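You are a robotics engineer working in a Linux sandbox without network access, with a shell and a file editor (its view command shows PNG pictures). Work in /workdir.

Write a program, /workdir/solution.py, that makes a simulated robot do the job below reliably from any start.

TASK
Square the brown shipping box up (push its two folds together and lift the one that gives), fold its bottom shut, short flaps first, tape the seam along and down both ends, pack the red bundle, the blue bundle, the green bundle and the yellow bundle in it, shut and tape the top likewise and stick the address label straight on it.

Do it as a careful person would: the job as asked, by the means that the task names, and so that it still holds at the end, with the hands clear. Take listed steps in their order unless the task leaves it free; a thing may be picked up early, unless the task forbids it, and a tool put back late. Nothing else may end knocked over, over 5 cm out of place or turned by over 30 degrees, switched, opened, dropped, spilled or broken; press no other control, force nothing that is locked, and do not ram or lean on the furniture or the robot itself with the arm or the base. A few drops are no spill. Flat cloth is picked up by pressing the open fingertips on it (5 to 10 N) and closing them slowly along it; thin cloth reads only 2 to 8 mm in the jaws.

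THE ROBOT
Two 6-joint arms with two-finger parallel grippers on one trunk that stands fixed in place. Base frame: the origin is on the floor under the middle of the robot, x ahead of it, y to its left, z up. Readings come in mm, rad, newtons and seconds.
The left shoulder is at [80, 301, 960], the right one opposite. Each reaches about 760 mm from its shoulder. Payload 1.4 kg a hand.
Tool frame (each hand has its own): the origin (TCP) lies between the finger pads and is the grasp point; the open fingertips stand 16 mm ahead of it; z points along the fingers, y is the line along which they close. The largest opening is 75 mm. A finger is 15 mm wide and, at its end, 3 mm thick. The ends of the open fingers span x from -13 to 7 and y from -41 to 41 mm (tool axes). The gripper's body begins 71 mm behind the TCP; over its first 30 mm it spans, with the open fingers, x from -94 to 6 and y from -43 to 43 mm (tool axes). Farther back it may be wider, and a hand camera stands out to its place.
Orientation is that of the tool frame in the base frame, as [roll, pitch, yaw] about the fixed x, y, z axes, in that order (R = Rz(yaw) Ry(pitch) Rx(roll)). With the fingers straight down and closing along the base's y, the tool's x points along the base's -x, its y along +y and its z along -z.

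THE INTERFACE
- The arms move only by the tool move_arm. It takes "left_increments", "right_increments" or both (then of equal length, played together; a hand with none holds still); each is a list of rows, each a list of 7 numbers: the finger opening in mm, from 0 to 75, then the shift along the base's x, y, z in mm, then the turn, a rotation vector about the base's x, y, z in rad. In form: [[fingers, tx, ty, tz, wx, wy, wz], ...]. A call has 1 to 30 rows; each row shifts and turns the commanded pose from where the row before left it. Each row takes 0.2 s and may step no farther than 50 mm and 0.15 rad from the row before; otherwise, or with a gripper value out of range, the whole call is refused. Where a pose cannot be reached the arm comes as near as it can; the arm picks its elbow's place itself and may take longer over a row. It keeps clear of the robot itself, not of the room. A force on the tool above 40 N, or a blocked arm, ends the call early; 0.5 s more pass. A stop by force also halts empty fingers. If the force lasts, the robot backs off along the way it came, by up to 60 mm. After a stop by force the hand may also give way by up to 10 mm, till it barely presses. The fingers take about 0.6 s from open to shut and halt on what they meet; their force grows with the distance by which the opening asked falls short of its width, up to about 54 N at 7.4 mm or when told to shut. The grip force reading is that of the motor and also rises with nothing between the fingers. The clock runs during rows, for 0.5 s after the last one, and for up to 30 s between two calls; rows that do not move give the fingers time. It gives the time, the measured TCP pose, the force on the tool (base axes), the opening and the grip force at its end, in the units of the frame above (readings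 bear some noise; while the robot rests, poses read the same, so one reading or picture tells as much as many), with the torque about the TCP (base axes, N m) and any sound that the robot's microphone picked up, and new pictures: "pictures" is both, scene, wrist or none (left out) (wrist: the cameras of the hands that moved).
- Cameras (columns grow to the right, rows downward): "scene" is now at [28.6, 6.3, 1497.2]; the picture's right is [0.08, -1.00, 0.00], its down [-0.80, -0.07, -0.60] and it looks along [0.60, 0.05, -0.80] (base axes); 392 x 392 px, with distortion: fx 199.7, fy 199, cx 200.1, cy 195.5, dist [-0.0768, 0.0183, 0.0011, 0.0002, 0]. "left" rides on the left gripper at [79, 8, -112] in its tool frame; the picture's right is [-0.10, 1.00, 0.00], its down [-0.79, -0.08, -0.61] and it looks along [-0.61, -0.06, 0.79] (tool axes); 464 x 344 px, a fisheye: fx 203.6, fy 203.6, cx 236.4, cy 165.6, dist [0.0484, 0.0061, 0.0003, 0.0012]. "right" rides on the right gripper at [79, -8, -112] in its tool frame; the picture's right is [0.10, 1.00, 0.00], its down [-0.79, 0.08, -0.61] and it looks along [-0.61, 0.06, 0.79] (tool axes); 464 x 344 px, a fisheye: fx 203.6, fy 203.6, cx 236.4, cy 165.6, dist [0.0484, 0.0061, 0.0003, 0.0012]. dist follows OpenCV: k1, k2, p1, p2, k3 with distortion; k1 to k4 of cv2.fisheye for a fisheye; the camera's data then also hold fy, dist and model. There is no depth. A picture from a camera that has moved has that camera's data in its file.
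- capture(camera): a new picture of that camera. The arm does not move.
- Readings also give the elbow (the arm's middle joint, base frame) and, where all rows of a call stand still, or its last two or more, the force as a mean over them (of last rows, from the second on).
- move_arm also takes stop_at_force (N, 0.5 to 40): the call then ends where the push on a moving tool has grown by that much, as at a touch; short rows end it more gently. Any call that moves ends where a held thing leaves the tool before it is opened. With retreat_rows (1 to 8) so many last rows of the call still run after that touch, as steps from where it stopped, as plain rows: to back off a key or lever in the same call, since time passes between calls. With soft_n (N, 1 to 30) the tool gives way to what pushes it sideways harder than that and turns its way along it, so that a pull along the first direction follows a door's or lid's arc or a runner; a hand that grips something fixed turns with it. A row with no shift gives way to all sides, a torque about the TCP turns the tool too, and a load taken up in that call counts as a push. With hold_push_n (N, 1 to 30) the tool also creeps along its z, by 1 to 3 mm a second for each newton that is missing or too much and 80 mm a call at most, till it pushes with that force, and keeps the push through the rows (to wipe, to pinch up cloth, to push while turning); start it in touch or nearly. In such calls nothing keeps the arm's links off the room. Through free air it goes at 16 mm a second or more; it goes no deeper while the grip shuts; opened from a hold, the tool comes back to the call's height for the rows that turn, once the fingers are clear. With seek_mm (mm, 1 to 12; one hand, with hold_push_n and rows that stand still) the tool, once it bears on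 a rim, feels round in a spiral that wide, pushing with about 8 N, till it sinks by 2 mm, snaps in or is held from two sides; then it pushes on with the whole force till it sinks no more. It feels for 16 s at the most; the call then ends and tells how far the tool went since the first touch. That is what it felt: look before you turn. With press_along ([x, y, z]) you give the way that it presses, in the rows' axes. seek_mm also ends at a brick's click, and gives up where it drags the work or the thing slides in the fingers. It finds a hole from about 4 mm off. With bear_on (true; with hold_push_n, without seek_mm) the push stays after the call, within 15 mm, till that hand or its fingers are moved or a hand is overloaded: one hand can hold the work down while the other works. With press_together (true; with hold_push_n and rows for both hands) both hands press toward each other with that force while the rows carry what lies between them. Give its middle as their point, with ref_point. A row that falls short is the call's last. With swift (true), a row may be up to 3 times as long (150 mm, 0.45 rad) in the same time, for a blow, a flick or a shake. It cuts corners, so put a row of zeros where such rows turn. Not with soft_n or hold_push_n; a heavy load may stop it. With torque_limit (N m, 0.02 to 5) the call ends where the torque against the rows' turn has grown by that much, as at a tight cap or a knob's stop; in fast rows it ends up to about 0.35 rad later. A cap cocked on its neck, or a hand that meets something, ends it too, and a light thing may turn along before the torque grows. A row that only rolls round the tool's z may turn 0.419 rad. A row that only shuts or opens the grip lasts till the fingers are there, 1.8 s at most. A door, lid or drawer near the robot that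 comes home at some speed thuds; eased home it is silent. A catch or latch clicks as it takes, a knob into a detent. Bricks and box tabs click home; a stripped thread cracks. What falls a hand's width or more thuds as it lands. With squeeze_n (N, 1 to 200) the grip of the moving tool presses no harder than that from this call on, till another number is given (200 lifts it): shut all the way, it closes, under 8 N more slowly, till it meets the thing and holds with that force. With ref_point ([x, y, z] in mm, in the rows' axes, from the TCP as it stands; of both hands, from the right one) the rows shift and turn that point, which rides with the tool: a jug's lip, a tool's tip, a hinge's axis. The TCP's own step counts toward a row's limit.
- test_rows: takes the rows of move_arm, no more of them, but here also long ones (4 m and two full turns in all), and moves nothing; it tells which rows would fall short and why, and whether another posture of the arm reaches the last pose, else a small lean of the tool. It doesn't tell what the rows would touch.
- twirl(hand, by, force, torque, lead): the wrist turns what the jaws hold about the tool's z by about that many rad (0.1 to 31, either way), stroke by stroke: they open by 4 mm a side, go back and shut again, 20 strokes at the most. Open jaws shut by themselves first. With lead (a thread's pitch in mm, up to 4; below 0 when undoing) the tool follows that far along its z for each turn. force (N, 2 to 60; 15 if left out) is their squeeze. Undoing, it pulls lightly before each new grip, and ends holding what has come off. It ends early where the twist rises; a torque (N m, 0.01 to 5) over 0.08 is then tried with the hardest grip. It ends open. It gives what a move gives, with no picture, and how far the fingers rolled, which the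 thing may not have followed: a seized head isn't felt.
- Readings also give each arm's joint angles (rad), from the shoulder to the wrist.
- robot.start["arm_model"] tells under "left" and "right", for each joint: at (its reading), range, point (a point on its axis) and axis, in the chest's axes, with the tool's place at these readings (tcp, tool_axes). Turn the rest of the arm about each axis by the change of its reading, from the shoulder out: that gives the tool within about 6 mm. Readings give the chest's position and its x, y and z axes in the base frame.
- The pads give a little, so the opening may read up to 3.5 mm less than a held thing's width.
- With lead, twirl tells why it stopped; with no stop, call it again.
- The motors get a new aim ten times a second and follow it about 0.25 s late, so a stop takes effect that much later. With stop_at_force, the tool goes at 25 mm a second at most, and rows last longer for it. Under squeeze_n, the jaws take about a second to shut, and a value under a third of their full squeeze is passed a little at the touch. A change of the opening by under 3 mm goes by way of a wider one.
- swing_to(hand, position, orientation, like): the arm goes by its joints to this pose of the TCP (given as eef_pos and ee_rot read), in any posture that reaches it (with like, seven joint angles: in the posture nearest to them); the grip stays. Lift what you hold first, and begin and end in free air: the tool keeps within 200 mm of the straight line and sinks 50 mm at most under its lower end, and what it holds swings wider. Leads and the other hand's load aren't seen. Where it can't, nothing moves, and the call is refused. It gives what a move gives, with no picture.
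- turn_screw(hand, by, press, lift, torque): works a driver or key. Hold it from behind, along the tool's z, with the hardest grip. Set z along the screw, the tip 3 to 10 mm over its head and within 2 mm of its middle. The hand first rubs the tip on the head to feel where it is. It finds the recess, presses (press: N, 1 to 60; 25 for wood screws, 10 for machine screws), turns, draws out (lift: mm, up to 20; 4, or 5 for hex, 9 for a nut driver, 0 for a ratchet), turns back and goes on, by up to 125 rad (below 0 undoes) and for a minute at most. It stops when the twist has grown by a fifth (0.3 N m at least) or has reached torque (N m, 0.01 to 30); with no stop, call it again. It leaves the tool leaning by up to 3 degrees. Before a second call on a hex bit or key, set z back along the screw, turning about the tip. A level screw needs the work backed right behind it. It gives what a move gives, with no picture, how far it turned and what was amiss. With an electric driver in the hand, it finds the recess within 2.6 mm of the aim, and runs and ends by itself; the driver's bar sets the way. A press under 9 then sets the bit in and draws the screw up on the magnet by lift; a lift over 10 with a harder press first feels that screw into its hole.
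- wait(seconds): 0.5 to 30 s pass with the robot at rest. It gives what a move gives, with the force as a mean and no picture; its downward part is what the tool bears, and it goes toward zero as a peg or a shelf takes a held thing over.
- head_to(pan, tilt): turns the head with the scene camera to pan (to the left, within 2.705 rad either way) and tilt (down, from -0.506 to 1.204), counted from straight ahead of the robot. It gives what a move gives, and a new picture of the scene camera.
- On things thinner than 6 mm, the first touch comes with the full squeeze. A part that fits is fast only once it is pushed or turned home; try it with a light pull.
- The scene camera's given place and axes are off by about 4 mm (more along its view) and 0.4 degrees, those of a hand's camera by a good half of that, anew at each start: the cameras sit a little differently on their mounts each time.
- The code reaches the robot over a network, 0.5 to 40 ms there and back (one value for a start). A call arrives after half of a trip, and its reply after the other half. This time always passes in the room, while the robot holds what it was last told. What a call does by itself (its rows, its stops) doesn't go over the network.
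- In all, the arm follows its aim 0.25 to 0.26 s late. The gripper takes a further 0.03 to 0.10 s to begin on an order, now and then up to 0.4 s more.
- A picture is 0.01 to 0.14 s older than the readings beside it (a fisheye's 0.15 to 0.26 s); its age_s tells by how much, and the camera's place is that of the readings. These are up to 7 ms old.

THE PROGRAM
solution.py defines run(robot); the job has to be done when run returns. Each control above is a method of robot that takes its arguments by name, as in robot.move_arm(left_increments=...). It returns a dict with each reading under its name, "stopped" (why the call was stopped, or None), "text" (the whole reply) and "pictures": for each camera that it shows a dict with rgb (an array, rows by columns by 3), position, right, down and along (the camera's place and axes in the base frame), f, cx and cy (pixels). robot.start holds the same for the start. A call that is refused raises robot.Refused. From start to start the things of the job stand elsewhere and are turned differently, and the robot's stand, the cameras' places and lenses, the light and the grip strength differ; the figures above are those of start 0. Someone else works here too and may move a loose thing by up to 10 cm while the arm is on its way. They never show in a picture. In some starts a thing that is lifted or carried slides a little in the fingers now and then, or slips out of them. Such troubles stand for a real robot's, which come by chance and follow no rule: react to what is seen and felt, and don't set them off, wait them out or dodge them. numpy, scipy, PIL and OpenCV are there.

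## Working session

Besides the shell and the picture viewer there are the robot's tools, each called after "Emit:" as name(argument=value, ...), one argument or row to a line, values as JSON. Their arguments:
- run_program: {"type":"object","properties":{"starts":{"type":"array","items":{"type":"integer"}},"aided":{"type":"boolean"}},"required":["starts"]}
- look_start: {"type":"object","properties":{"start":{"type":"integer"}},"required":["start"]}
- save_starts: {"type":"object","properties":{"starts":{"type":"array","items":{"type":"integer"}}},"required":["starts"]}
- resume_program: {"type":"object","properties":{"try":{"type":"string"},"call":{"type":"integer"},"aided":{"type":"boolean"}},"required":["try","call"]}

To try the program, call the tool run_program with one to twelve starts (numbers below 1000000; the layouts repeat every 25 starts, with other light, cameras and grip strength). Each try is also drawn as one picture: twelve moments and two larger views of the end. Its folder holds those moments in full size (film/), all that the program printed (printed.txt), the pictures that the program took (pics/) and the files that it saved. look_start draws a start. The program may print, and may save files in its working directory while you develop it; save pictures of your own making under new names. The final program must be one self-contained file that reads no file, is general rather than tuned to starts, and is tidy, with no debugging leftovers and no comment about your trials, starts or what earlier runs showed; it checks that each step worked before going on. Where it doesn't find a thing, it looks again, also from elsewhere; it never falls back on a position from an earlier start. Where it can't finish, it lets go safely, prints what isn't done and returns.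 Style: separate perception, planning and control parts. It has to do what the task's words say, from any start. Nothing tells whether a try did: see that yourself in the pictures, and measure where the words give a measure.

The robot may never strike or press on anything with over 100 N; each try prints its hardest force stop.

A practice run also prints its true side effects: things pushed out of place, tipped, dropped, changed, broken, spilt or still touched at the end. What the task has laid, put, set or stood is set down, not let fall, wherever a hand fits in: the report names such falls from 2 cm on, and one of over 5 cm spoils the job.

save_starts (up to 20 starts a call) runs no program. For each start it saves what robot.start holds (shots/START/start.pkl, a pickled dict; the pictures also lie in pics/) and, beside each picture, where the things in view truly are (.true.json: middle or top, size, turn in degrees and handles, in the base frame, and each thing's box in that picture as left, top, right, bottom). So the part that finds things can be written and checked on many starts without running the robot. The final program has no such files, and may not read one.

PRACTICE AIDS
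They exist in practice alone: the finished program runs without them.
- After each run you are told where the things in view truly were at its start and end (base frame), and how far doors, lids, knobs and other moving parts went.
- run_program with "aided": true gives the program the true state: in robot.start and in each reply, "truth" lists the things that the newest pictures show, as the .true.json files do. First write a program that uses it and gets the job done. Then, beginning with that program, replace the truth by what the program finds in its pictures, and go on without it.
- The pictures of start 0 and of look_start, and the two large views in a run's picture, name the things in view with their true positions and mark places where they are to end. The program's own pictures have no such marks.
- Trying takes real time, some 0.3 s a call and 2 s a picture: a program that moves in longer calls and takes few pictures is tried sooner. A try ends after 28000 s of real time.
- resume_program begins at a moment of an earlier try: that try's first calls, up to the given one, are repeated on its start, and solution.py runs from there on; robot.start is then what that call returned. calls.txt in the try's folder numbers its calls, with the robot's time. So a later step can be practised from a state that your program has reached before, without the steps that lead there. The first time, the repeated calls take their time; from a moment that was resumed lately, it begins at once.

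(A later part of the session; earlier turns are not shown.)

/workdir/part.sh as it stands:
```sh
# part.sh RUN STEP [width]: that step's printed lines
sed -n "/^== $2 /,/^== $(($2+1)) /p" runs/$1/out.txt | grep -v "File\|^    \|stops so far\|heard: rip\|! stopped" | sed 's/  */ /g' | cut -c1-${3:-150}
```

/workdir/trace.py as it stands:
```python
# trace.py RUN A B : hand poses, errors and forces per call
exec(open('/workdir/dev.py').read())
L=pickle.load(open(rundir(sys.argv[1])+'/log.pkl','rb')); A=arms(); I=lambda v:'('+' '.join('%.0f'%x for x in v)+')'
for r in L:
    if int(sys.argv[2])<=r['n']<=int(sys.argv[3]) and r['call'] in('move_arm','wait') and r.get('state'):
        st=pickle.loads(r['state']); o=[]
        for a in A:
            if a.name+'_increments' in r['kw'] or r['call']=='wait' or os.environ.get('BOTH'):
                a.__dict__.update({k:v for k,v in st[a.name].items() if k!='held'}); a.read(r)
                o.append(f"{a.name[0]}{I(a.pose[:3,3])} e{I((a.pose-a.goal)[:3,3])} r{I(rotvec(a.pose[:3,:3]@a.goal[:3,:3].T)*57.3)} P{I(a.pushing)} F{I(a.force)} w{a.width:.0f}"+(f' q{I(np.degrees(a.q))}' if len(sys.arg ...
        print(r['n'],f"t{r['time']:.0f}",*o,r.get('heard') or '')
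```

Emit:
run_program(
  starts=[153,154,155,156,157,158,159,160,161,163,170,174],
  aided=true,
)

```text
start 153: the program ran to its end; ended at 1060 s after 658 calls; force stops 0; side effects: none; picture: runs/081_start153/film.png
truly, at the start (base frame, mm): red bundle middle [430.0, 460.0, 757.0], turned -5.0 degrees; brown shipping box inside top [406.0, 252.0, 828.0], turned -81.0 degrees; blue bundle middle [467.0, 596.0, 757.0], turned -151.0 degrees; green bundle middle [678.0, 374.0, 757.0], turned -30.0 degrees; yellow bundle middle [655.0, 596.0, 757.0], turned 137.0 degrees; address label middle [406.0, -342.0, 815.0], turned -115.0 degrees; brown shipping box back bottom flap middle [384.0, 77.0, 752.0], turned to 0.0 degrees (shut 90.0, open 0.0); brown shipping box back wall middle [477.0, 92.0, 752.0], turned to 178.0 degrees (shut 90.0, open 0.0); brown shipping box front bottom flap middle [357.0, 244.0, 742.0], turned to 0.0 degrees (shut 90.0, open 0.0); brown shipping box left bottom flap middle [355.0, 280.0, 749.0], turned to 0.0 degrees (shut 90.0, open 0.0); blue tape gun middle [524.0, -123.0, 769.0], turned 8.0 degrees; brown shipping box back top flap middle [569.0, 107.0, 752.0], turned to 0.0 degrees (shut 90.0, open 0.0); brown shipping box left wall middle [444.0, 294.0, 749.0], turned to 2.0 degrees (shut 90.0, open 0.0); label feeder middle [429.0, -353.0, 777.0], turned -115.0 degrees; brown shipping box left top flap middle [533.0, 308.0, 749.0], turned to 0.0 degrees (shut 90.0, open 0.0)
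truly, at the end (base frame, mm): brown shipping box middle [437.0, 13.0, 792.0], turned -180.0 degrees; red bundle middle [478.0, 147.0, 764.0], turned 1.0 degrees; brown shipping box inside top [436.0, 100.0, 748.0], turned -180.0 degrees; blue bundle middle [475.0, 72.0, 764.0], turned -177.0 degrees; green bundle middle [482.0, 145.0, 798.0], turned 2.0 degrees; yellow bundle middle [487.0, 73.0, 798.0], turned -178.0 degrees; address label middle [428.0, 59.0, 845.0], turned -90.0 degrees; label feeder middle [429.0, -353.0, 777.0], turned -115.0 degrees
truly, parts that move: brown shipping box back bottom flap turns from 90 (shut) to 0 (open) degrees: 0 at the start, -1.5 to 90.3 on the way, 90 at the end; brown shipping box back wall turns from 90 (shut) to 0 (open) degrees: 178 at the start, 45 to 178 on the way, 92.2 at the end; brown shipping box front bottom flap turns from 90 (shut) to 0 (open) degrees: 0 at the start, -1.5 to 90.3 on the way, 90 at the end; brown shipping box left bottom flap turns from 90 (shut) to 0 (open) degrees: 0 at the start, 0 to 154.5 on the way, 89.7 at the end; brown shipping box back top flap turns from 90 (shut) to 0 (open) degrees: 0 at the start, -10.1 to 90.3 on the way, 90 at the end; brown shipping box left wall turns from 90 (shut) to 0 (open) degrees: 2 at the start, 2 to 135 on the way, 87.8 at the end; brown shipping box left top flap turns from 90 (shut) to 0 (open) degrees: 0 at the start, 0 to 105.2 on the way, 89.7 at the end; brown shipping box front top flap turns from 90 (shut) to 0 (open) degrees: 0 at the start, -0.6 to 90.3 on the way, 90 at the end

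start 154: the program ran to its end; ended at 1170 s after 715 calls; force stops 0; side effects: none; picture: runs/081_start154/film.png
truly, at the start (base frame, mm): red bundle middle [454.0, 350.0, 757.0], turned 14.0 degrees; brown shipping box inside top [445.0, 159.0, 828.0], turned -88.0 degrees; blue bundle middle [510.0, 534.0, 757.0], turned 108.0 degrees; green bundle middle [744.0, 361.0, 757.0], turned 179.0 degrees; yellow bundle middle [689.0, 492.0, 757.0], turned -36.0 degrees; address label middle [548.0, -399.0, 815.0], turned -100.0 degrees; brown shipping box back bottom flap middle [403.0, -13.0, 752.0], turned to 0.0 degrees (shut 90.0, open 0.0); brown shipping box left bottom flap middle [398.0, 192.0, 749.0], turned to 0.0 degrees (shut 90.0, open 0.0); brown shipping box front bottom flap middle [396.0, 157.0, 742.0], turned to 0.0 degrees (shut 90.0, open 0.0); brown shipping box back wall middle [496.0, -9.0, 752.0], turned to 178.0 degrees (shut 90.0, open 0.0); brown shipping box left wall middle [488.0, 195.0, 749.0], turned to 2.0 degrees (shut 90.0, open 0.0); brown shipping box left top flap middle [578.0, 199.0, 749.0], turned to 0.0 degrees (shut 90.0, open 0.0); brown shipping box back top flap middle [590.0, -6.0, 752.0], turned to 0.0 degrees (shut 90.0, open 0.0); blue tape gun middle [571.0, -214.0, 769.0], turned -1.0 degrees
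truly, at the end (base frame, mm): brown shipping box middle [478.0, 6.0, 792.0], turned 180.0 degrees; red bundle middle [518.0, 140.0, 764.0], turned 0.0 degrees; brown shipping box inside top [478.0, 93.0, 748.0], turned 180.0 degrees; blue bundle middle [519.0, 68.0, 764.0], turned -179.0 degrees; green bundle middle [525.0, 139.0, 798.0], turned -179.0 degrees; yellow bundle middle [528.0, 64.0, 798.0], turned 2.0 degrees; address label middle [472.0, 51.0, 845.0], turned -90.0 degrees
truly, parts that move: brown shipping box back bottom flap turns from 90 (shut) to 0 (open) degrees: 0 at the start, -0.3 to 90.3 on the way, 90 at the end; brown shipping box left bottom flap turns from 90 (shut) to 0 (open) degrees: 0 at the start, 0 to 153.3 on the way, 89.7 at the end; brown shipping box front bottom flap turns from 90 (shut) to 0 (open) degrees: 0 at the start, -0.7 to 90.3 on the way, 90 at the end; brown shipping box back wall turns from 90 (shut) to 0 (open) degrees: 178 at the start, 45 to 178 on the way, 92.2 at the end; brown shipping box left wall turns from 90 (shut) to 0 (open) degrees: 2 at the start, 2 to 135 on the way, 87.8 at the end; brown shipping box left top flap turns from 90 (shut) to 0 (open) degrees: 0 at the start, -0.3 to 105.2 on the way, 89.7 at the end; brown shipping box back top flap turns from 90 (shut) to 0 (open) degrees: 0 at the start, -9.7 to 90.3 on the way, 90 at the end; brown shipping box front top flap turns from 90 (shut) to 0 (open) degrees: 0 at the start, -0.7 to 90.3 on the way, 89.9 at the end

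start 155: the program ran to its end; ended at 1113 s after 694 calls; force stops 0; side effects: none; picture: runs/081_start155/film.png
truly, at the start (base frame, mm): brown shipping box middle [345.0, 127.0, 742.0], turned -87.0 degrees; red bundle middle [381.0, 362.0, 757.0], turned 18.0 degrees; brown shipping box inside top [300.0, 124.0, 828.0], turned -87.0 degrees; blue bundle middle [339.0, 519.0, 757.0], turned 68.0 degrees; green bundle middle [563.0, 322.0, 757.0], turned -127.0 degrees; yellow bundle middle [517.0, 492.0, 757.0], turned -91.0 degrees; address label middle [290.0, -396.0, 815.0], turned -84.0 degrees; brown shipping box back bottom flap middle [260.0, -48.0, 752.0], turned to 0.0 degrees (shut 90.0, open 0.0); brown shipping box front bottom flap middle [251.0, 121.0, 742.0], turned to 0.0 degrees (shut 90.0, open 0.0); brown shipping box back wall middle [354.0, -43.0, 752.0], turned to 178.0 degrees (shut 90.0, open 0.0); brown shipping box left bottom flap middle [253.0, 157.0, 749.0], turned to 0.0 degrees (shut 90.0, open 0.0); brown shipping box left wall middle [343.0, 162.0, 749.0], turned to 2.0 degrees (shut 90.0, open 0.0); brown shipping box back top flap middle [448.0, -38.0, 752.0], turned to 0.0 degrees (shut 90.0, open 0.0); brown shipping box front top flap middle [438.0, 132.0, 742.0], turned to 0.0 degrees (shut 90.0, open 0.0); brown shipping box left top flap middle [432.0, 167.0, 749.0], turned to 0.0 degrees (shut 90.0, open 0.0); blue tape gun middle [421.0, -229.0, 769.0], turned 7.0 degrees
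truly, at the end (base frame, mm): brown shipping box middle [440.0, 4.0, 792.0], turned 179.0 degrees; red bundle middle [483.0, 132.0, 764.0], turned 1.0 degrees; brown shipping box inside top [441.0, 91.0, 748.0], turned 179.0 degrees; blue bundle middle [483.0, 59.0, 764.0], turned 1.0 degrees; green bundle middle [485.0, 132.0, 798.0], turned -180.0 degrees; yellow bundle middle [490.0, 59.0, 798.0], turned -179.0 degrees; address label middle [436.0, 47.0, 845.0], turned -90.0 degrees; label feeder middle [316.0, -393.0, 777.0], turned -84.0 degrees
truly, parts that move: brown shipping box back bottom flap turns from 90 (shut) to 0 (open) degrees: 0 at the start, 0 to 90.3 on the way, 90 at the end; brown shipping box front bottom flap turns from 90 (shut) to 0 (open) degrees: 0 at the start, -3.5 to 90.3 on the way, 90 at the end; brown shipping box back wall turns from 90 (shut) to 0 (open) degrees: 178 at the start, 45 to 178 on the way, 92.2 at the end; brown shipping box left bottom flap turns from 90 (shut) to 0 (open) degrees: 0 at the start, 0 to 149.8 on the way, 89.7 at the end; brown shipping box left wall turns from 90 (shut) to 0 (open) degrees: 2 at the start, 2 to 135 on the way, 87.8 at the end; brown shipping box back top flap turns from 90 (shut) to 0 (open) degrees: 0 at the start, -10.3 to 90.3 on the way, 90 at the end; brown shipping box front top flap turns from 90 (shut) to 0 (open) degrees: 0 at the start, -0.6 to 90.3 on the way, 89.8 at the end; brown shipping box left top flap turns from 90 (shut) to 0 (open) degrees: 0 at the start, -2.6 to 105.2 on the way, 89.7 at the end

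start 156: the program ran to its end; ended at 1052 s after 662 calls; force stops 0; side effects: none; picture: runs/081_start156/film.png
truly, at the start (base frame, mm): red bundle middle [571.0, 227.0, 757.0], turned -179.0 degrees; brown shipping box inside top [415.0, 60.0, 828.0], turned -90.0 degrees; blue bundle middle [379.0, 372.0, 757.0], turned 169.0 degrees; green bundle middle [566.0, 431.0, 757.0], turned 16.0 degrees; yellow bundle middle [589.0, 305.0, 757.0], turned 178.0 degrees; address label middle [435.0, -470.0, 815.0], turned -90.0 degrees; brown shipping box back bottom flap middle [366.0, -110.0, 752.0], turned to 0.0 degrees (shut 90.0, open 0.0); brown shipping box front bottom flap middle [366.0, 60.0, 742.0], turned to 0.0 degrees (shut 90.0, open 0.0); brown shipping box left bottom flap middle [370.0, 95.0, 749.0], turned to 0.0 degrees (shut 90.0, open 0.0); brown shipping box back wall middle [460.0, -110.0, 752.0], turned to 178.0 degrees (shut 90.0, open 0.0); brown shipping box left wall middle [460.0, 95.0, 749.0], turned to 2.0 degrees (shut 90.0, open 0.0); brown shipping box back top flap middle [554.0, -110.0, 752.0], turned to 0.0 degrees (shut 90.0, open 0.0); brown shipping box front top flap middle [554.0, 60.0, 742.0], turned to 0.0 degrees (shut 90.0, open 0.0); brown shipping box left top flap middle [550.0, 95.0, 749.0], turned to 0.0 degrees (shut 90.0, open 0.0); blue tape gun middle [474.0, -326.0, 769.0], turned 2.0 degrees
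truly, at the end (base frame, mm): brown shipping box middle [439.0, 1.0, 792.0], turned 179.0 degrees; red bundle middle [477.0, 132.0, 764.0], turned -180.0 degrees; brown shipping box inside top [440.0, 87.0, 748.0], turned 179.0 degrees; blue bundle middle [479.0, 58.0, 764.0], turned -180.0 degrees; green bundle middle [484.0, 127.0, 798.0], turned -1.0 degrees; yellow bundle middle [490.0, 57.0, 798.0], turned -179.0 degrees; address label middle [436.0, 44.0, 845.0], turned -90.0 degrees; label feeder middle [461.0, -470.0, 777.0], turned -90.0 degrees
truly, parts that move: brown shipping box back bottom flap turns from 90 (shut) to 0 (open) degrees: 0 at the start, 0 to 90.3 on the way, 90 at the end; brown shipping box front bottom flap turns from 90 (shut) to 0 (open) degrees: 0 at the start, -1.5 to 90.3 on the way, 90 at the end; brown shipping box left bottom flap turns from 90 (shut) to 0 (open) degrees: 0 at the start, 0 to 154.5 on the way, 89.7 at the end; brown shipping box back wall turns from 90 (shut) to 0 (open) degrees: 178 at the start, 45 to 178 on the way, 92.2 at the end; brown shipping box left wall turns from 90 (shut) to 0 (open) degrees: 2 at the start, 2 to 135 on the way, 87.8 at the end; brown shipping box back top flap turns from 90 (shut) to 0 (open) degrees: 0 at the start, -9.8 to 90.3 on the way, 90 at the end; brown shipping box front top flap turns from 90 (shut) to 0 (open) degrees: 0 at the start, -0.7 to 90.3 on the way, 90.1 at the end; brown shipping box left top flap turns from 90 (shut) to 0 (open) degrees: 0 at the start, -2.2 to 105.2 on the way, 89.8 at the end

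start 157: the program ran to its end; ended at 1010 s after 610 calls; force stops 0; side effects: none; picture: runs/081_start157/film.png
truly, at the start (base frame, mm): brown shipping box middle [379.0, 168.0, 742.0], turned -95.0 degrees; red bundle middle [385.0, 399.0, 757.0], turned 132.0 degrees; brown shipping box inside top [335.0, 173.0, 828.0], turned -95.0 degrees; blue bundle middle [354.0, 515.0, 757.0], turned 179.0 degrees; green bundle middle [553.0, 409.0, 757.0], turned 147.0 degrees; yellow bundle middle [568.0, 541.0, 757.0], turned -28.0 degrees; address label middle [324.0, -383.0, 815.0], turned -86.0 degrees; brown shipping box back bottom flap middle [270.0, 8.0, 752.0], turned to 0.0 degrees (shut 90.0, open 0.0); brown shipping box back wall middle [363.0, -1.0, 752.0], turned to 178.0 degrees (shut 90.0, open 0.0); brown shipping box front bottom flap middle [286.0, 177.0, 742.0], turned to 0.0 degrees (shut 90.0, open 0.0); brown shipping box back top flap middle [456.0, -10.0, 752.0], turned to 0.0 degrees (shut 90.0, open 0.0); brown shipping box left bottom flap middle [293.0, 212.0, 749.0], turned to 0.0 degrees (shut 90.0, open 0.0); brown shipping box left wall middle [382.0, 203.0, 749.0], turned to 2.0 degrees (shut 90.0, open 0.0); blue tape gun middle [402.0, -191.0, 769.0], turned -9.0 degrees; brown shipping box left top flap middle [472.0, 195.0, 749.0], turned to 0.0 degrees (shut 90.0, open 0.0); label feeder middle [350.0, -381.0, 777.0], turned -86.0 degrees
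truly, at the end (base frame, mm): brown shipping box middle [447.0, 6.0, 792.0], turned 179.0 degrees; red bundle middle [484.0, 134.0, 764.0], turned -180.0 degrees; brown shipping box inside top [448.0, 92.0, 748.0], turned 179.0 degrees; blue bundle middle [481.0, 63.0, 764.0], turned 179.0 degrees; green bundle middle [496.0, 136.0, 798.0], turned -179.0 degrees; yellow bundle middle [496.0, 60.0, 798.0], turned 0.0 degrees; address label middle [446.0, 51.0, 845.0], turned -89.0 degrees; label feeder middle [350.0, -381.0, 777.0], turned -86.0 degrees
truly, parts that move: brown shipping box back bottom flap turns from 90 (shut) to 0 (open) degrees: 0 at the start, 0 to 90.3 on the way, 90 at the end; brown shipping box back wall turns from 90 (shut) to 0 (open) degrees: 178 at the start, 45 to 178 on the way, 92.2 at the end; brown shipping box front bottom flap turns from 90 (shut) to 0 (open) degrees: 0 at the start, -3.7 to 90.3 on the way, 90 at the end; brown shipping box back top flap turns from 90 (shut) to 0 (open) degrees: 0 at the start, -10.5 to 90.3 on the way, 90 at the end; brown shipping box left bottom flap turns from 90 (shut) to 0 (open) degrees: 0 at the start, 0 to 151.6 on the way, 89.7 at the end; brown shipping box left wall turns from 90 (shut) to 0 (open) degrees: 2 at the start, 2 to 135 on the way, 87.8 at the end; brown shipping box left top flap turns from 90 (shut) to 0 (open) degrees: 0 at the start, 0 to 105.2 on the way, 89.7 at the end; brown shipping box front top flap turns from 90 (shut) to 0 (open) degrees: 0 at the start, -1.7 to 90.3 on the way, 89.7 at the end

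start 158: the program ran to its end; ended at 1072 s after 674 calls; force stops 0; side effects: none; picture: runs/081_start158/film.png
truly, at the start (base frame, mm): brown shipping box middle [441.0, 46.0, 742.0], turned -63.0 degrees; red bundle middle [370.0, 320.0, 757.0], turned 34.0 degrees; brown shipping box inside top [402.0, 25.0, 828.0], turned -63.0 degrees; blue bundle middle [444.0, 486.0, 757.0], turned -174.0 degrees; green bundle middle [591.0, 252.0, 757.0], turned 143.0 degrees; yellow bundle middle [657.0, 386.0, 757.0], turned 25.0 degrees; address label middle [402.0, -512.0, 815.0], turned -74.0 degrees; label feeder middle [427.0, -505.0, 777.0], turned -74.0 degrees; blue tape gun middle [500.0, -320.0, 769.0], turned 4.0 degrees; brown shipping box left wall middle [425.0, 77.0, 749.0], turned to 2.0 degrees (shut 90.0, open 0.0); brown shipping box left bottom flap middle [345.0, 36.0, 749.0], turned to 0.0 degrees (shut 90.0, open 0.0); brown shipping box left top flap middle [505.0, 118.0, 749.0], turned to 0.0 degrees (shut 90.0, open 0.0); brown shipping box right bottom flap middle [455.0, -178.0, 745.0], turned to -0.0 degrees (shut 90.0, open 0.0); brown shipping box front bottom flap middle [358.0, 3.0, 742.0], turned to 0.0 degrees (shut 90.0, open 0.0); brown shipping box front top flap middle [525.0, 89.0, 742.0], turned to 0.0 degrees (shut 90.0, open 0.0); brown shipping box back bottom flap middle [436.0, -148.0, 752.0], turned to 0.0 degrees (shut 90.0, open 0.0)
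truly, at the end (base frame, mm): brown shipping box middle [454.0, 3.0, 792.0], turned 179.0 degrees; red bundle middle [503.0, 134.0, 764.0], turned 0.0 degrees; brown shipping box inside top [456.0, 90.0, 748.0], turned 179.0 degrees; blue bundle middle [491.0, 63.0, 764.0], turned 179.0 degrees; green bundle middle [504.0, 130.0, 798.0], turned -179.0 degrees; yellow bundle middle [505.0, 60.0, 798.0], turned 0.0 degrees; address label middle [458.0, 50.0, 845.0], turned -90.0 degrees; label feeder middle [427.0, -505.0, 777.0], turned -74.0 degrees
truly, parts that move: brown shipping box left wall turns from 90 (shut) to 0 (open) degrees: 2 at the start, 2 to 135 on the way, 87.8 at the end; brown shipping box left bottom flap turns from 90 (shut) to 0 (open) degrees: 0 at the start, 0 to 154.4 on the way, 89.7 at the end; brown shipping box left top flap turns from 90 (shut) to 0 (open) degrees: 0 at the start, -2.3 to 105.2 on the way, 89.7 at the end; brown shipping box right bottom flap turns from 90 (shut) to 0 (open) degrees: -0 at the start, -0 to 149.3 on the way, 89.7 at the end; brown shipping box front bottom flap turns from 90 (shut) to 0 (open) degrees: 0 at the start, -2.4 to 90.3 on the way, 90 at the end; brown shipping box front top flap turns from 90 (shut) to 0 (open) degrees: 0 at the start, -0.8 to 90.3 on the way, 89.8 at the end; brown shipping box back bottom flap turns from 90 (shut) to 0 (open) degrees: 0 at the start, -0.1 to 90.3 on the way, 90 at the end; brown shipping box back wall turns from 90 (shut) to 0 (open) degrees: 178 at the start, 45 to 178 on the way, 92.2 at the end

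start 159: the program ran to its end; ended at 1108 s after 682 calls; force stops 0; side effects: none; picture: runs/081_start159/film.png
truly, at the start (base frame, mm): brown shipping box middle [472.0, 145.0, 742.0], turned -74.0 degrees; red bundle middle [683.0, 198.0, 757.0], turned 96.0 degrees; brown shipping box inside top [429.0, 133.0, 828.0], turned -74.0 degrees; blue bundle middle [477.0, 403.0, 757.0], turned 95.0 degrees; green bundle middle [574.0, 369.0, 757.0], turned 115.0 degrees; yellow bundle middle [718.0, 472.0, 757.0], turned 119.0 degrees; address label middle [557.0, -465.0, 815.0], turned -98.0 degrees; brown shipping box back bottom flap middle [427.0, -44.0, 752.0], turned to 0.0 degrees (shut 90.0, open 0.0); brown shipping box front bottom flap middle [381.0, 119.0, 742.0], turned to 0.0 degrees (shut 90.0, open 0.0); brown shipping box left bottom flap middle [376.0, 154.0, 749.0], turned to 0.0 degrees (shut 90.0, open 0.0); brown shipping box left wall middle [462.0, 178.0, 749.0], turned to 2.0 degrees (shut 90.0, open 0.0); brown shipping box back wall middle [517.0, -19.0, 752.0], turned to 178.0 degrees (shut 90.0, open 0.0); brown shipping box left top flap middle [549.0, 203.0, 749.0], turned to 0.0 degrees (shut 90.0, open 0.0); brown shipping box back top flap middle [608.0, 6.0, 752.0], turned to 0.0 degrees (shut 90.0, open 0.0); blue tape gun middle [578.0, -251.0, 769.0], turned 12.0 degrees
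truly, at the end (base frame, mm): brown shipping box middle [442.0, 8.0, 792.0], turned 180.0 degrees; red bundle middle [484.0, 142.0, 764.0], turned 179.0 degrees; brown shipping box inside top [443.0, 95.0, 748.0], turned 180.0 degrees; blue bundle middle [483.0, 67.0, 764.0], turned 1.0 degrees; green bundle middle [490.0, 139.0, 798.0], turned 180.0 degrees; yellow bundle middle [492.0, 67.0, 798.0], turned 178.0 degrees; address label middle [439.0, 57.0, 845.0], turned -90.0 degrees; label feeder middle [583.0, -469.0, 777.0], turned -98.0 degrees
truly, parts that move: brown shipping box back bottom flap turns from 90 (shut) to 0 (open) degrees: 0 at the start, -1.3 to 90.3 on the way, 90 at the end; brown shipping box front bottom flap turns from 90 (shut) to 0 (open) degrees: 0 at the start, -1.5 to 90.3 on the way, 90 at the end; brown shipping box left bottom flap turns from 90 (shut) to 0 (open) degrees: 0 at the start, 0 to 153.5 on the way, 89.7 at the end; brown shipping box left wall turns from 90 (shut) to 0 (open) degrees: 2 at the start, 2 to 135 on the way, 87.8 at the end; brown shipping box back wall turns from 90 (shut) to 0 (open) degrees: 178 at the start, 45 to 178 on the way, 92.2 at the end; brown shipping box left top flap turns from 90 (shut) to 0 (open) degrees: 0 at the start, -0.2 to 105.2 on the way, 89.7 at the end; brown shipping box back top flap turns from 90 (shut) to 0 (open) degrees: 0 at the start, -10.1 to 90.3 on the way, 90 at the end; brown shipping box front top flap turns from 90 (shut) to 0 (open) degrees: 0 at the start, -1.2 to 90.3 on the way, 89.8 at the end

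start 160: the program ran to its end; ended at 1041 s after 658 calls; force stops 0; side effects: none; picture: runs/081_start160/film.png
truly, at the start (base frame, mm): red bundle middle [490.0, 344.0, 757.0], turned -180.0 degrees; brown shipping box inside top [417.0, 156.0, 828.0], turned -91.0 degrees; blue bundle middle [501.0, 522.0, 757.0], turned 48.0 degrees; green bundle middle [676.0, 424.0, 757.0], turned -177.0 degrees; yellow bundle middle [659.0, 504.0, 757.0], turned 171.0 degrees; address label middle [416.0, -378.0, 815.0], turned -126.0 degrees; brown shipping box back bottom flap middle [365.0, -13.0, 752.0], turned to 0.0 degrees (shut 90.0, open 0.0); brown shipping box front bottom flap middle [367.0, 157.0, 742.0], turned to 0.0 degrees (shut 90.0, open 0.0); brown shipping box back wall middle [459.0, -14.0, 752.0], turned to 178.0 degrees (shut 90.0, open 0.0); brown shipping box left bottom flap middle [372.0, 192.0, 749.0], turned to 0.0 degrees (shut 90.0, open 0.0); brown shipping box left wall middle [462.0, 191.0, 749.0], turned to 2.0 degrees (shut 90.0, open 0.0); brown shipping box back top flap middle [553.0, -15.0, 752.0], turned to 0.0 degrees (shut 90.0, open 0.0); brown shipping box front top flap middle [555.0, 155.0, 742.0], turned to 0.0 degrees (shut 90.0, open 0.0); brown shipping box left top flap middle [552.0, 190.0, 749.0], turned to 0.0 degrees (shut 90.0, open 0.0); blue tape gun middle [538.0, -222.0, 769.0], turned -1.0 degrees
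truly, at the end (base frame, mm): brown shipping box middle [446.0, 10.0, 792.0], turned 179.0 degrees; red bundle middle [483.0, 140.0, 764.0], turned 179.0 degrees; brown shipping box inside top [446.0, 96.0, 748.0], turned 179.0 degrees; blue bundle middle [487.0, 67.0, 764.0], turned 0.0 degrees; green bundle middle [494.0, 141.0, 798.0], turned -180.0 degrees; yellow bundle middle [496.0, 64.0, 798.0], turned -179.0 degrees; address label middle [445.0, 55.0, 845.0], turned -91.0 degrees; label feeder middle [437.0, -394.0, 777.0], turned -126.0 degrees
truly, parts that move: brown shipping box back bottom flap turns from 90 (shut) to 0 (open) degrees: 0 at the start, -0.3 to 90.3 on the way, 90 at the end; brown shipping box front bottom flap turns from 90 (shut) to 0 (open) degrees: 0 at the start, 0 to 90.3 on the way, 90 at the end; brown shipping box back wall turns from 90 (shut) to 0 (open) degrees: 178 at the start, 45 to 178 on the way, 92.3 at the end; brown shipping box left bottom flap turns from 90 (shut) to 0 (open) degrees: 0 at the start, 0 to 151.5 on the way, 89.7 at the end; brown shipping box left wall turns from 90 (shut) to 0 (open) degrees: 2 at the start, 2 to 135 on the way, 87.7 at the end; brown shipping box back top flap turns from 90 (shut) to 0 (open) degrees: 0 at the start, -10 to 90.3 on the way, 90 at the end; brown shipping box front top flap turns from 90 (shut) to 0 (open) degrees: 0 at the start, -1.4 to 90.3 on the way, 89.8 at the end; brown shipping box left top flap turns from 90 (shut) to 0 (open) degrees: 0 at the start, -0.7 to 105.2 on the way, 89.7 at the end

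start 161: the program ran to its end; ended at 1152 s after 717 calls; force stops 0; side effects: none; picture: runs/081_start161/film.png
truly, at the start (base frame, mm): brown shipping box middle [460.0, 10.0, 742.0], turned -90.0 degrees; red bundle middle [451.0, 224.0, 757.0], turned -163.0 degrees; brown shipping box inside top [415.0, 10.0, 828.0], turned -90.0 degrees; blue bundle middle [369.0, 366.0, 757.0], turned 157.0 degrees; green bundle middle [608.0, 211.0, 757.0], turned -112.0 degrees; yellow bundle middle [552.0, 377.0, 757.0], turned 79.0 degrees; address label middle [435.0, -520.0, 815.0], turned -90.0 degrees; brown shipping box back bottom flap middle [366.0, -160.0, 752.0], turned to 0.0 degrees (shut 90.0, open 0.0); brown shipping box front bottom flap middle [366.0, 10.0, 742.0], turned to 0.0 degrees (shut 90.0, open 0.0); brown shipping box left bottom flap middle [370.0, 45.0, 749.0], turned to 0.0 degrees (shut 90.0, open 0.0); brown shipping box back wall middle [460.0, -160.0, 752.0], turned to 178.0 degrees (shut 90.0, open 0.0); brown shipping box left wall middle [460.0, 45.0, 749.0], turned to 2.0 degrees (shut 90.0, open 0.0); brown shipping box back top flap middle [554.0, -160.0, 752.0], turned to 0.0 degrees (shut 90.0, open 0.0); brown shipping box front top flap middle [554.0, 10.0, 742.0], turned to 0.0 degrees (shut 90.0, open 0.0); brown shipping box left top flap middle [550.0, 45.0, 749.0], turned to 0.0 degrees (shut 90.0, open 0.0); blue tape gun middle [474.0, -376.0, 769.0], turned 2.0 degrees
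truly, at the end (base frame, mm): brown shipping box middle [434.0, 7.0, 792.0], turned 180.0 degrees; red bundle middle [473.0, 140.0, 764.0], turned -178.0 degrees; brown shipping box inside top [435.0, 94.0, 748.0], turned 180.0 degrees; blue bundle middle [473.0, 67.0, 764.0], turned -180.0 degrees; green bundle middle [481.0, 139.0, 798.0], turned 178.0 degrees; yellow bundle middle [484.0, 64.0, 798.0], turned 2.0 degrees; address label middle [432.0, 50.0, 845.0], turned -91.0 degrees; label feeder middle [461.0, -520.0, 777.0], turned -90.0 degrees; blue tape gun middle [477.0, -355.0, 769.0], turned 2.0 degrees
truly, parts that move: brown shipping box back bottom flap turns from 90 (shut) to 0 (open) degrees: 0 at the start, 0 to 90.3 on the way, 90 at the end; brown shipping box front bottom flap turns from 90 (shut) to 0 (open) degrees: 0 at the start, -6.2 to 90.3 on the way, 90 at the end; brown shipping box left bottom flap turns from 90 (shut) to 0 (open) degrees: 0 at the start, 0 to 152.3 on the way, 89.7 at the end; brown shipping box back wall turns from 90 (shut) to 0 (open) degrees: 178 at the start, 45 to 178 on the way, 92.2 at the end; brown shipping box left wall turns from 90 (shut) to 0 (open) degrees: 2 at the start, 2 to 135 on the way, 87.8 at the end; brown shipping box back top flap turns from 90 (shut) to 0 (open) degrees: 0 at the start, -9.9 to 90.3 on the way, 90 at the end; brown shipping box front top flap turns from 90 (shut) to 0 (open) degrees: 0 at the start, -3.4 to 90.3 on the way, 89.6 at the end; brown shipping box left top flap turns from 90 (shut) to 0 (open) degrees: 0 at the start, -0.5 to 105.2 on the way, 89.7 at the end

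start 163: the program ran to its end; ended at 188 s after 133 calls; force stops 0; side effects: ct is still touched; ct right is still touched; picture: runs/081_start163/film.png
truly, at the start (base frame, mm): red bundle middle [352.0, 441.0, 757.0], turned -106.0 degrees; brown shipping box inside top [433.0, 191.0, 828.0], turned -86.0 degrees; blue bundle middle [434.0, 594.0, 757.0], turned 23.0 degrees; green bundle middle [673.0, 406.0, 757.0], turned -27.0 degrees; yellow bundle middle [629.0, 528.0, 757.0], turned 4.0 degrees; address label middle [398.0, -340.0, 815.0], turned -84.0 degrees; brown shipping box back bottom flap middle [397.0, 17.0, 752.0], turned to 0.0 degrees (shut 90.0, open 0.0); brown shipping box left bottom flap middle [385.0, 222.0, 749.0], turned to 0.0 degrees (shut 90.0, open 0.0); brown shipping box back wall middle [490.0, 24.0, 752.0], turned to 178.0 degrees (shut 90.0, open 0.0); brown shipping box front bottom flap middle [384.0, 187.0, 742.0], turned to 0.0 degrees (shut 90.0, open 0.0); brown shipping box left wall middle [475.0, 229.0, 749.0], turned to 2.0 degrees (shut 90.0, open 0.0); blue tape gun middle [462.0, -167.0, 769.0], turned -6.0 degrees; brown shipping box back top flap middle [584.0, 31.0, 752.0], turned to 0.0 degrees (shut 90.0, open 0.0); brown shipping box left top flap middle [565.0, 236.0, 749.0], turned to 0.0 degrees (shut 90.0, open 0.0); label feeder middle [424.0, -337.0, 777.0], turned -84.0 degrees
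truly, at the end (base frame, mm): red bundle middle [352.0, 441.0, 757.0], turned -106.0 degrees; brown shipping box inside top [410.0, 122.0, 829.0], turned -93.0 degrees; blue bundle middle [434.0, 594.0, 757.0], turned 23.0 degrees; green bundle middle [673.0, 406.0, 757.0], turned -27.0 degrees; yellow bundle middle [629.0, 528.0, 757.0], turned 4.0 degrees; address label middle [398.0, -340.0, 815.0], turned -84.0 degrees; brown shipping box back wall middle [446.0, -49.0, 765.0], turned to 173.5 degrees (shut 90.0, open 0.0); brown shipping box right bottom flap middle [355.0, -80.0, 752.0], turned to 0.2 degrees (shut 90.0, open 0.0); brown shipping box left wall middle [457.0, 156.0, 755.0], turned to 6.5 degrees (shut 90.0, open 0.0); brown shipping box back bottom flap middle [352.0, -44.0, 765.0], turned to 0.1 degrees (shut 90.0, open 0.0); brown shipping box left bottom flap middle [367.0, 160.0, 755.0], turned to -0.1 degrees (shut 90.0, open 0.0); brown shipping box back top flap middle [540.0, -53.0, 765.0], turned to 0.2 degrees (shut 90.0, open 0.0); brown shipping box left top flap middle [546.0, 151.0, 755.0], turned to -0.1 degrees (shut 90.0, open 0.0); brown shipping box front bottom flap middle [361.0, 125.0, 742.0], turned to 0.4 degrees (shut 90.0, open 0.0); brown shipping box front top flap middle [549.0, 115.0, 742.0], turned to 0.4 degrees (shut 90.0, open 0.0); label feeder middle [424.0, -337.0, 777.0], turned -84.0 degrees
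truly, parts that move: brown shipping box back bottom flap turns from 90 (shut) to 0 (open) degrees: 0 at the start, 0 to 0.2 on the way, 0.1 at the end; brown shipping box left bottom flap turns from 90 (shut) to 0 (open) degrees: 0 at the start, -0.2 to 0 on the way, -0.1 at the end; brown shipping box back wall turns from 90 (shut) to 0 (open) degrees: 178 at the start, 173.5 to 178 on the way, 173.5 at the end; brown shipping box front bottom flap turns from 90 (shut) to 0 (open) degrees: 0 at the start, 0 to 0.4 on the way, 0.4 at the end; brown shipping box left wall turns from 90 (shut) to 0 (open) degrees: 2 at the start, 2 to 6.5 on the way, 6.5 at the end; brown shipping box back top flap turns from 90 (shut) to 0 (open) degrees: 0 at the start, 0 to 0.2 on the way, 0.2 at the end; brown shipping box left top flap turns from 90 (shut) to 0 (open) degrees: 0 at the start, -0.2 to 0 on the way, -0.1 at the end; brown shipping box front top flap turns from 90 (shut) to 0 (open) degrees: 0 at the start, 0 to 0.5 on the way, 0.4 at the end

start 170: the program ran to its end; ended at 1027 s after 634 calls; force stops 0; side effects: none; picture: runs/081_start170/film.png
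truly, at the start (base frame, mm): brown shipping box middle [457.0, 182.0, 742.0], turned -55.0 degrees; red bundle middle [354.0, 405.0, 757.0], turned 144.0 degrees; brown shipping box inside top [420.0, 156.0, 828.0], turned -55.0 degrees; blue bundle middle [371.0, 553.0, 757.0], turned -167.0 degrees; green bundle middle [622.0, 369.0, 757.0], turned -175.0 degrees; yellow bundle middle [695.0, 477.0, 757.0], turned 38.0 degrees; address label middle [353.0, -395.0, 815.0], turned -117.0 degrees; brown shipping box front bottom flap middle [380.0, 128.0, 742.0], turned to 0.0 degrees (shut 90.0, open 0.0); brown shipping box left bottom flap middle [363.0, 159.0, 749.0], turned to 0.0 degrees (shut 90.0, open 0.0); brown shipping box left wall middle [437.0, 211.0, 749.0], turned to 2.0 degrees (shut 90.0, open 0.0); brown shipping box back bottom flap middle [476.0, -11.0, 752.0], turned to 0.0 degrees (shut 90.0, open 0.0); brown shipping box left top flap middle [511.0, 262.0, 749.0], turned to 0.0 degrees (shut 90.0, open 0.0); brown shipping box back wall middle [553.0, 42.0, 752.0], turned to 178.0 degrees (shut 90.0, open 0.0); blue tape gun middle [435.0, -201.0, 769.0], turned 4.0 degrees; brown shipping box back top flap middle [631.0, 95.0, 752.0], turned to 0.0 degrees (shut 90.0, open 0.0)
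truly, at the end (base frame, mm): brown shipping box middle [436.0, 7.0, 792.0], turned 179.0 degrees; address label middle [429.0, 53.0, 845.0], turned -91.0 degrees; label feeder middle [376.0, -406.0, 777.0], turned -117.0 degrees
truly, parts that move: brown shipping box front bottom flap turns from 90 (shut) to 0 (open) degrees: 0 at the start, 0 to 90.3 on the way, 90 at the end; brown shipping box left bottom flap turns from 90 (shut) to 0 (open) degrees: 0 at the start, 0 to 152.4 on the way, 89.7 at the end; brown shipping box left wall turns from 90 (shut) to 0 (open) degrees: 2 at the start, 2 to 135 on the way, 87.8 at the end; brown shipping box back bottom flap turns from 90 (shut) to 0 (open) degrees: 0 at the start, -0.3 to 90.3 on the way, 90 at the end; brown shipping box left top flap turns from 90 (shut) to 0 (open) degrees: 0 at the start, -1.7 to 105.2 on the way, 89.7 at the end; brown shipping box back wall turns from 90 (shut) to 0 (open) degrees: 178 at the start, 45 to 178 on the way, 92.2 at the end; brown shipping box back top flap turns from 90 (shut) to 0 (open) degrees: 0 at the start, -9.8 to 90.3 on the way, 89.9 at the end; brown shipping box front top flap turns from 90 (shut) to 0 (open) degrees: 0 at the start, -0.2 to 90.3 on the way, 89.8 at the end

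start 174: the program ran to its end; ended at 1093 s after 669 calls; force stops 0; side effects: none; picture: runs/081_start174/film.png
truly, at the start (base frame, mm): red bundle middle [502.0, 371.0, 757.0], turned -11.0 degrees; brown shipping box inside top [377.0, 128.0, 828.0], turned -85.0 degrees; blue bundle middle [350.0, 460.0, 757.0], turned -62.0 degrees; green bundle middle [602.0, 513.0, 757.0], turned 45.0 degrees; yellow bundle middle [657.0, 325.0, 757.0], turned 92.0 degrees; address label middle [341.0, -461.0, 815.0], turned -76.0 degrees; brown shipping box back bottom flap middle [342.0, -46.0, 752.0], turned to 0.0 degrees (shut 90.0, open 0.0); brown shipping box front bottom flap middle [328.0, 124.0, 742.0], turned to 0.0 degrees (shut 90.0, open 0.0); brown shipping box left bottom flap middle [329.0, 159.0, 749.0], turned to 0.0 degrees (shut 90.0, open 0.0); brown shipping box back wall middle [435.0, -38.0, 752.0], turned to 178.0 degrees (shut 90.0, open 0.0); brown shipping box left wall middle [419.0, 166.0, 749.0], turned to 2.0 degrees (shut 90.0, open 0.0); brown shipping box back top flap middle [529.0, -30.0, 752.0], turned to 0.0 degrees (shut 90.0, open 0.0); brown shipping box front top flap middle [515.0, 139.0, 742.0], turned to 0.0 degrees (shut 90.0, open 0.0); brown shipping box left top flap middle [508.0, 174.0, 749.0], turned to 0.0 degrees (shut 90.0, open 0.0)
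truly, at the end (base frame, mm): brown shipping box middle [442.0, 6.0, 792.0], turned 179.0 degrees; red bundle middle [483.0, 138.0, 764.0], turned 3.0 degrees; brown shipping box inside top [443.0, 93.0, 748.0], turned 179.0 degrees; blue bundle middle [484.0, 64.0, 764.0], turned 1.0 degrees; green bundle middle [490.0, 140.0, 798.0], turned 2.0 degrees; yellow bundle middle [492.0, 64.0, 798.0], turned 2.0 degrees; address label middle [437.0, 52.0, 845.0], turned -92.0 degrees; label feeder middle [366.0, -454.0, 777.0], turned -76.0 degrees
truly, parts that move: brown shipping box back bottom flap turns from 90 (shut) to 0 (open) degrees: 0 at the start, 0 to 90.3 on the way, 90 at the end; brown shipping box front bottom flap turns from 90 (shut) to 0 (open) degrees: 0 at the start, -4 to 90.3 on the way, 90 at the end; brown shipping box left bottom flap turns from 90 (shut) to 0 (open) degrees: 0 at the start, 0 to 152.9 on the way, 89.7 at the end; brown shipping box back wall turns from 90 (shut) to 0 (open) degrees: 178 at the start, 45 to 178 on the way, 92.2 at the end; brown shipping box left wall turns from 90 (shut) to 0 (open) degrees: 2 at the start, 2 to 135 on the way, 87.8 at the end; brown shipping box back top flap turns from 90 (shut) to 0 (open) degrees: 0 at the start, -10.6 to 90.3 on the way, 90 at the end; brown shipping box front top flap turns from 90 (shut) to 0 (open) degrees: 0 at the start, -1.9 to 90.3 on the way, 89.9 at the end; brown shipping box left top flap turns from 90 (shut) to 0 (open) degrees: 0 at the start, 0 to 105.2 on the way, 89.7 at the end
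```

```bash
cd /workdir && cat > tr.sh <<'EOF'
for d in runs/$1_start*; do f=$d/out.txt; [ -f $f ] || f=$d/printed.txt; echo "## $(basename $d): $(tail -1 $f | cut -c1-100)"; grep "Trying again\|Giving" $f | cut -c1-150; done
EOF
sh tr.sh 081; sh part.sh 081_start163 1; sh part.sh 081_start163 2; python3 trace.py 081_start163 66 133 | grep -v "P(0 0 0).*P(0 0 0)"; cut -c1-200 tmp/f1.txt tmp/f2.txt | grep -v " ok "; wc -l tmp/f?.txt
```

```text
## 081_start153: END call 658 real 1262 cpu 84
Trying again: the tape gun slid in the jaws.
## 081_start154: END call 715 real 1351 cpu 99
## 081_start155: END call 694 real 1311 cpu 94
## 081_start156: END call 662 real 1261 cpu 91
## 081_start157: END call 610 real 1200 cpu 85
## 081_start158: END call 674 real 1268 cpu 86
## 081_start159: END call 682 real 1325 cpu 107
## 081_start160: END call 658 real 1218 cpu 81
## 081_start161: END call 717 real 1401 cpu 121
## 081_start163: END call 133 real 211 cpu 21
Trying again: the robot stopped a move (stopped in row 7 (right hand): the arm was blocked; the commanded pose is now the measured one).
Trying again: the robot stopped a move (stopped in row 7 (right hand): the arm was blocked; the commanded pose is now the measured one).
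Trying again: the robot stopped a move (stopped in row 7 (right hand): the arm was blocked; the commanded pose is now the measured one).
## 081_start170: END call 634 real 1264 cpu 82
## 081_start174: END call 669 real 1352 cpu 95
== 1 making room [31] t=45
[32] see1 box [472 105] 4 moved1 
[39] see2 gun [ 360 -181] -6 moved2 err[-14 -4 0] 
[54] see1 gun [ 557 -294] -95 moved10 
[55] see1 box [473 106] 4 moved1 
[57] see1 box [474 106] 4 moved2 
[68] see1 box [446 30] -2 moved12 
== 2 squaring the box up [68] t=100
== 2 squaring the box up [68] t=100
[69] see1 box [447 30] -1 moved2 
[71] see1 box [445 30] -1 moved3 
 [77] STOP stopped in row 7 (right hand): the arm was blocked; the commanded pose is now the measured one
Trying again: the robot stopped a move (stopped in row 7 (right hand): the arm was blocked; the commanded pose is now the measured one).
[83] shear 2 
[84] see1 box [443 32] -2 moved0 
[86] see1 box [443 32] -3 moved0 
[88] see1 box [442 31] -2 moved1 
 [95] STOP stopped in row 7 (right hand): the arm was blocked; the commanded pose is now the measured one
Trying again: the robot stopped a move (stopped in row 7 (right hand): the arm was blocked; the commanded pose is now the measured one).
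[101] shear 2 
[102] see1 box [441 30] -3 moved1 
[104] see1 box [441 30] -2 moved1 
[106] see1 box [441 29] -3 moved1 
 [114] STOP stopped in row 7 (right hand): the arm was blocked; the commanded pose is now the measured one
Trying again: the robot stopped a move (stopped in row 7 (right hand): the arm was blocked; the commanded pose is now the measured one).
[120] shear 2 
[121] see1 box [441 28] -2 moved0 
[123] see1 box [441 28] -2 moved0 
[125] see1 box [441 27] -2 moved2 
 [133] STOP stopped in row 7 (right hand): the arm was blocked; the commanded pose is now the measured one
Traceback (most recent call last):
<run_path>.Trouble: the robot stopped a move (stopped in row 7 (right hand): the arm was blocked; the commanded pose is now the measured one)
END call 133 real 211 cpu 21
74 t106 r(422 -151 774) e(1 0 -2) r(0 -0 0) P(0 0 0) F(0 -1 1) w75 
76 t110 l(430 245 754) e(0 -3 3) r(-1 0 0) P(-1 -28 -4) F(0 30 3) w0 r(425 -122 771) e(4 19 6) r(3 -1 0) P(1 28 0) F(-4 -28 2) w75 
92 t130 r(415 -150 775) e(1 1 -1) r(0 -0 -0) P(0 0 0) F(-0 0 1) w75 
94 t135 l(433 246 754) e(1 -3 3) r(-1 -0 0) P(-1 -28 -4) F(2 30 3) w0 r(422 -122 771) e(7 19 6) r(3 -2 0) P(1 28 0) F(-3 -27 2) w75 
111 t155 l(433 259 760) e(1 1 0) r(-0 -0 0) P(0 0 0) F(-0 1 2) w0 
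113 t160 l(430 242 754) e(-1 -6 2) r(-1 0 -0) P(-1 -28 -4) F(3 29 4) w0 r(422 -125 770) e(8 16 5) r(3 -2 0) P(1 28 0) F(-5 -29 1) w75 
130 t180 l(431 257 760) e(0 2 -0) r(-0 0 0) P(0 0 0) F(0 1 1) w0 
132 t185 l(433 240 755) e(2 -4 3) r(-1 -0 0) P(-1 -28 -4) F(2 29 3) w0 r(422 -127 770) e(8 18 5) r(3 -2 0) P(1 28 0) F(-5 -28 2) w75 
184/0 FAIL 3 standing the box bottom up: there is no room or reach to turn the box @approach91<tip147<quarter_turn142<stand_up115 box[440.  65.] 0 p:red p:blu d:box  t=95 cpu=44
  13 tmp/f1.txt
  13 tmp/f2.txt
  26 total
```

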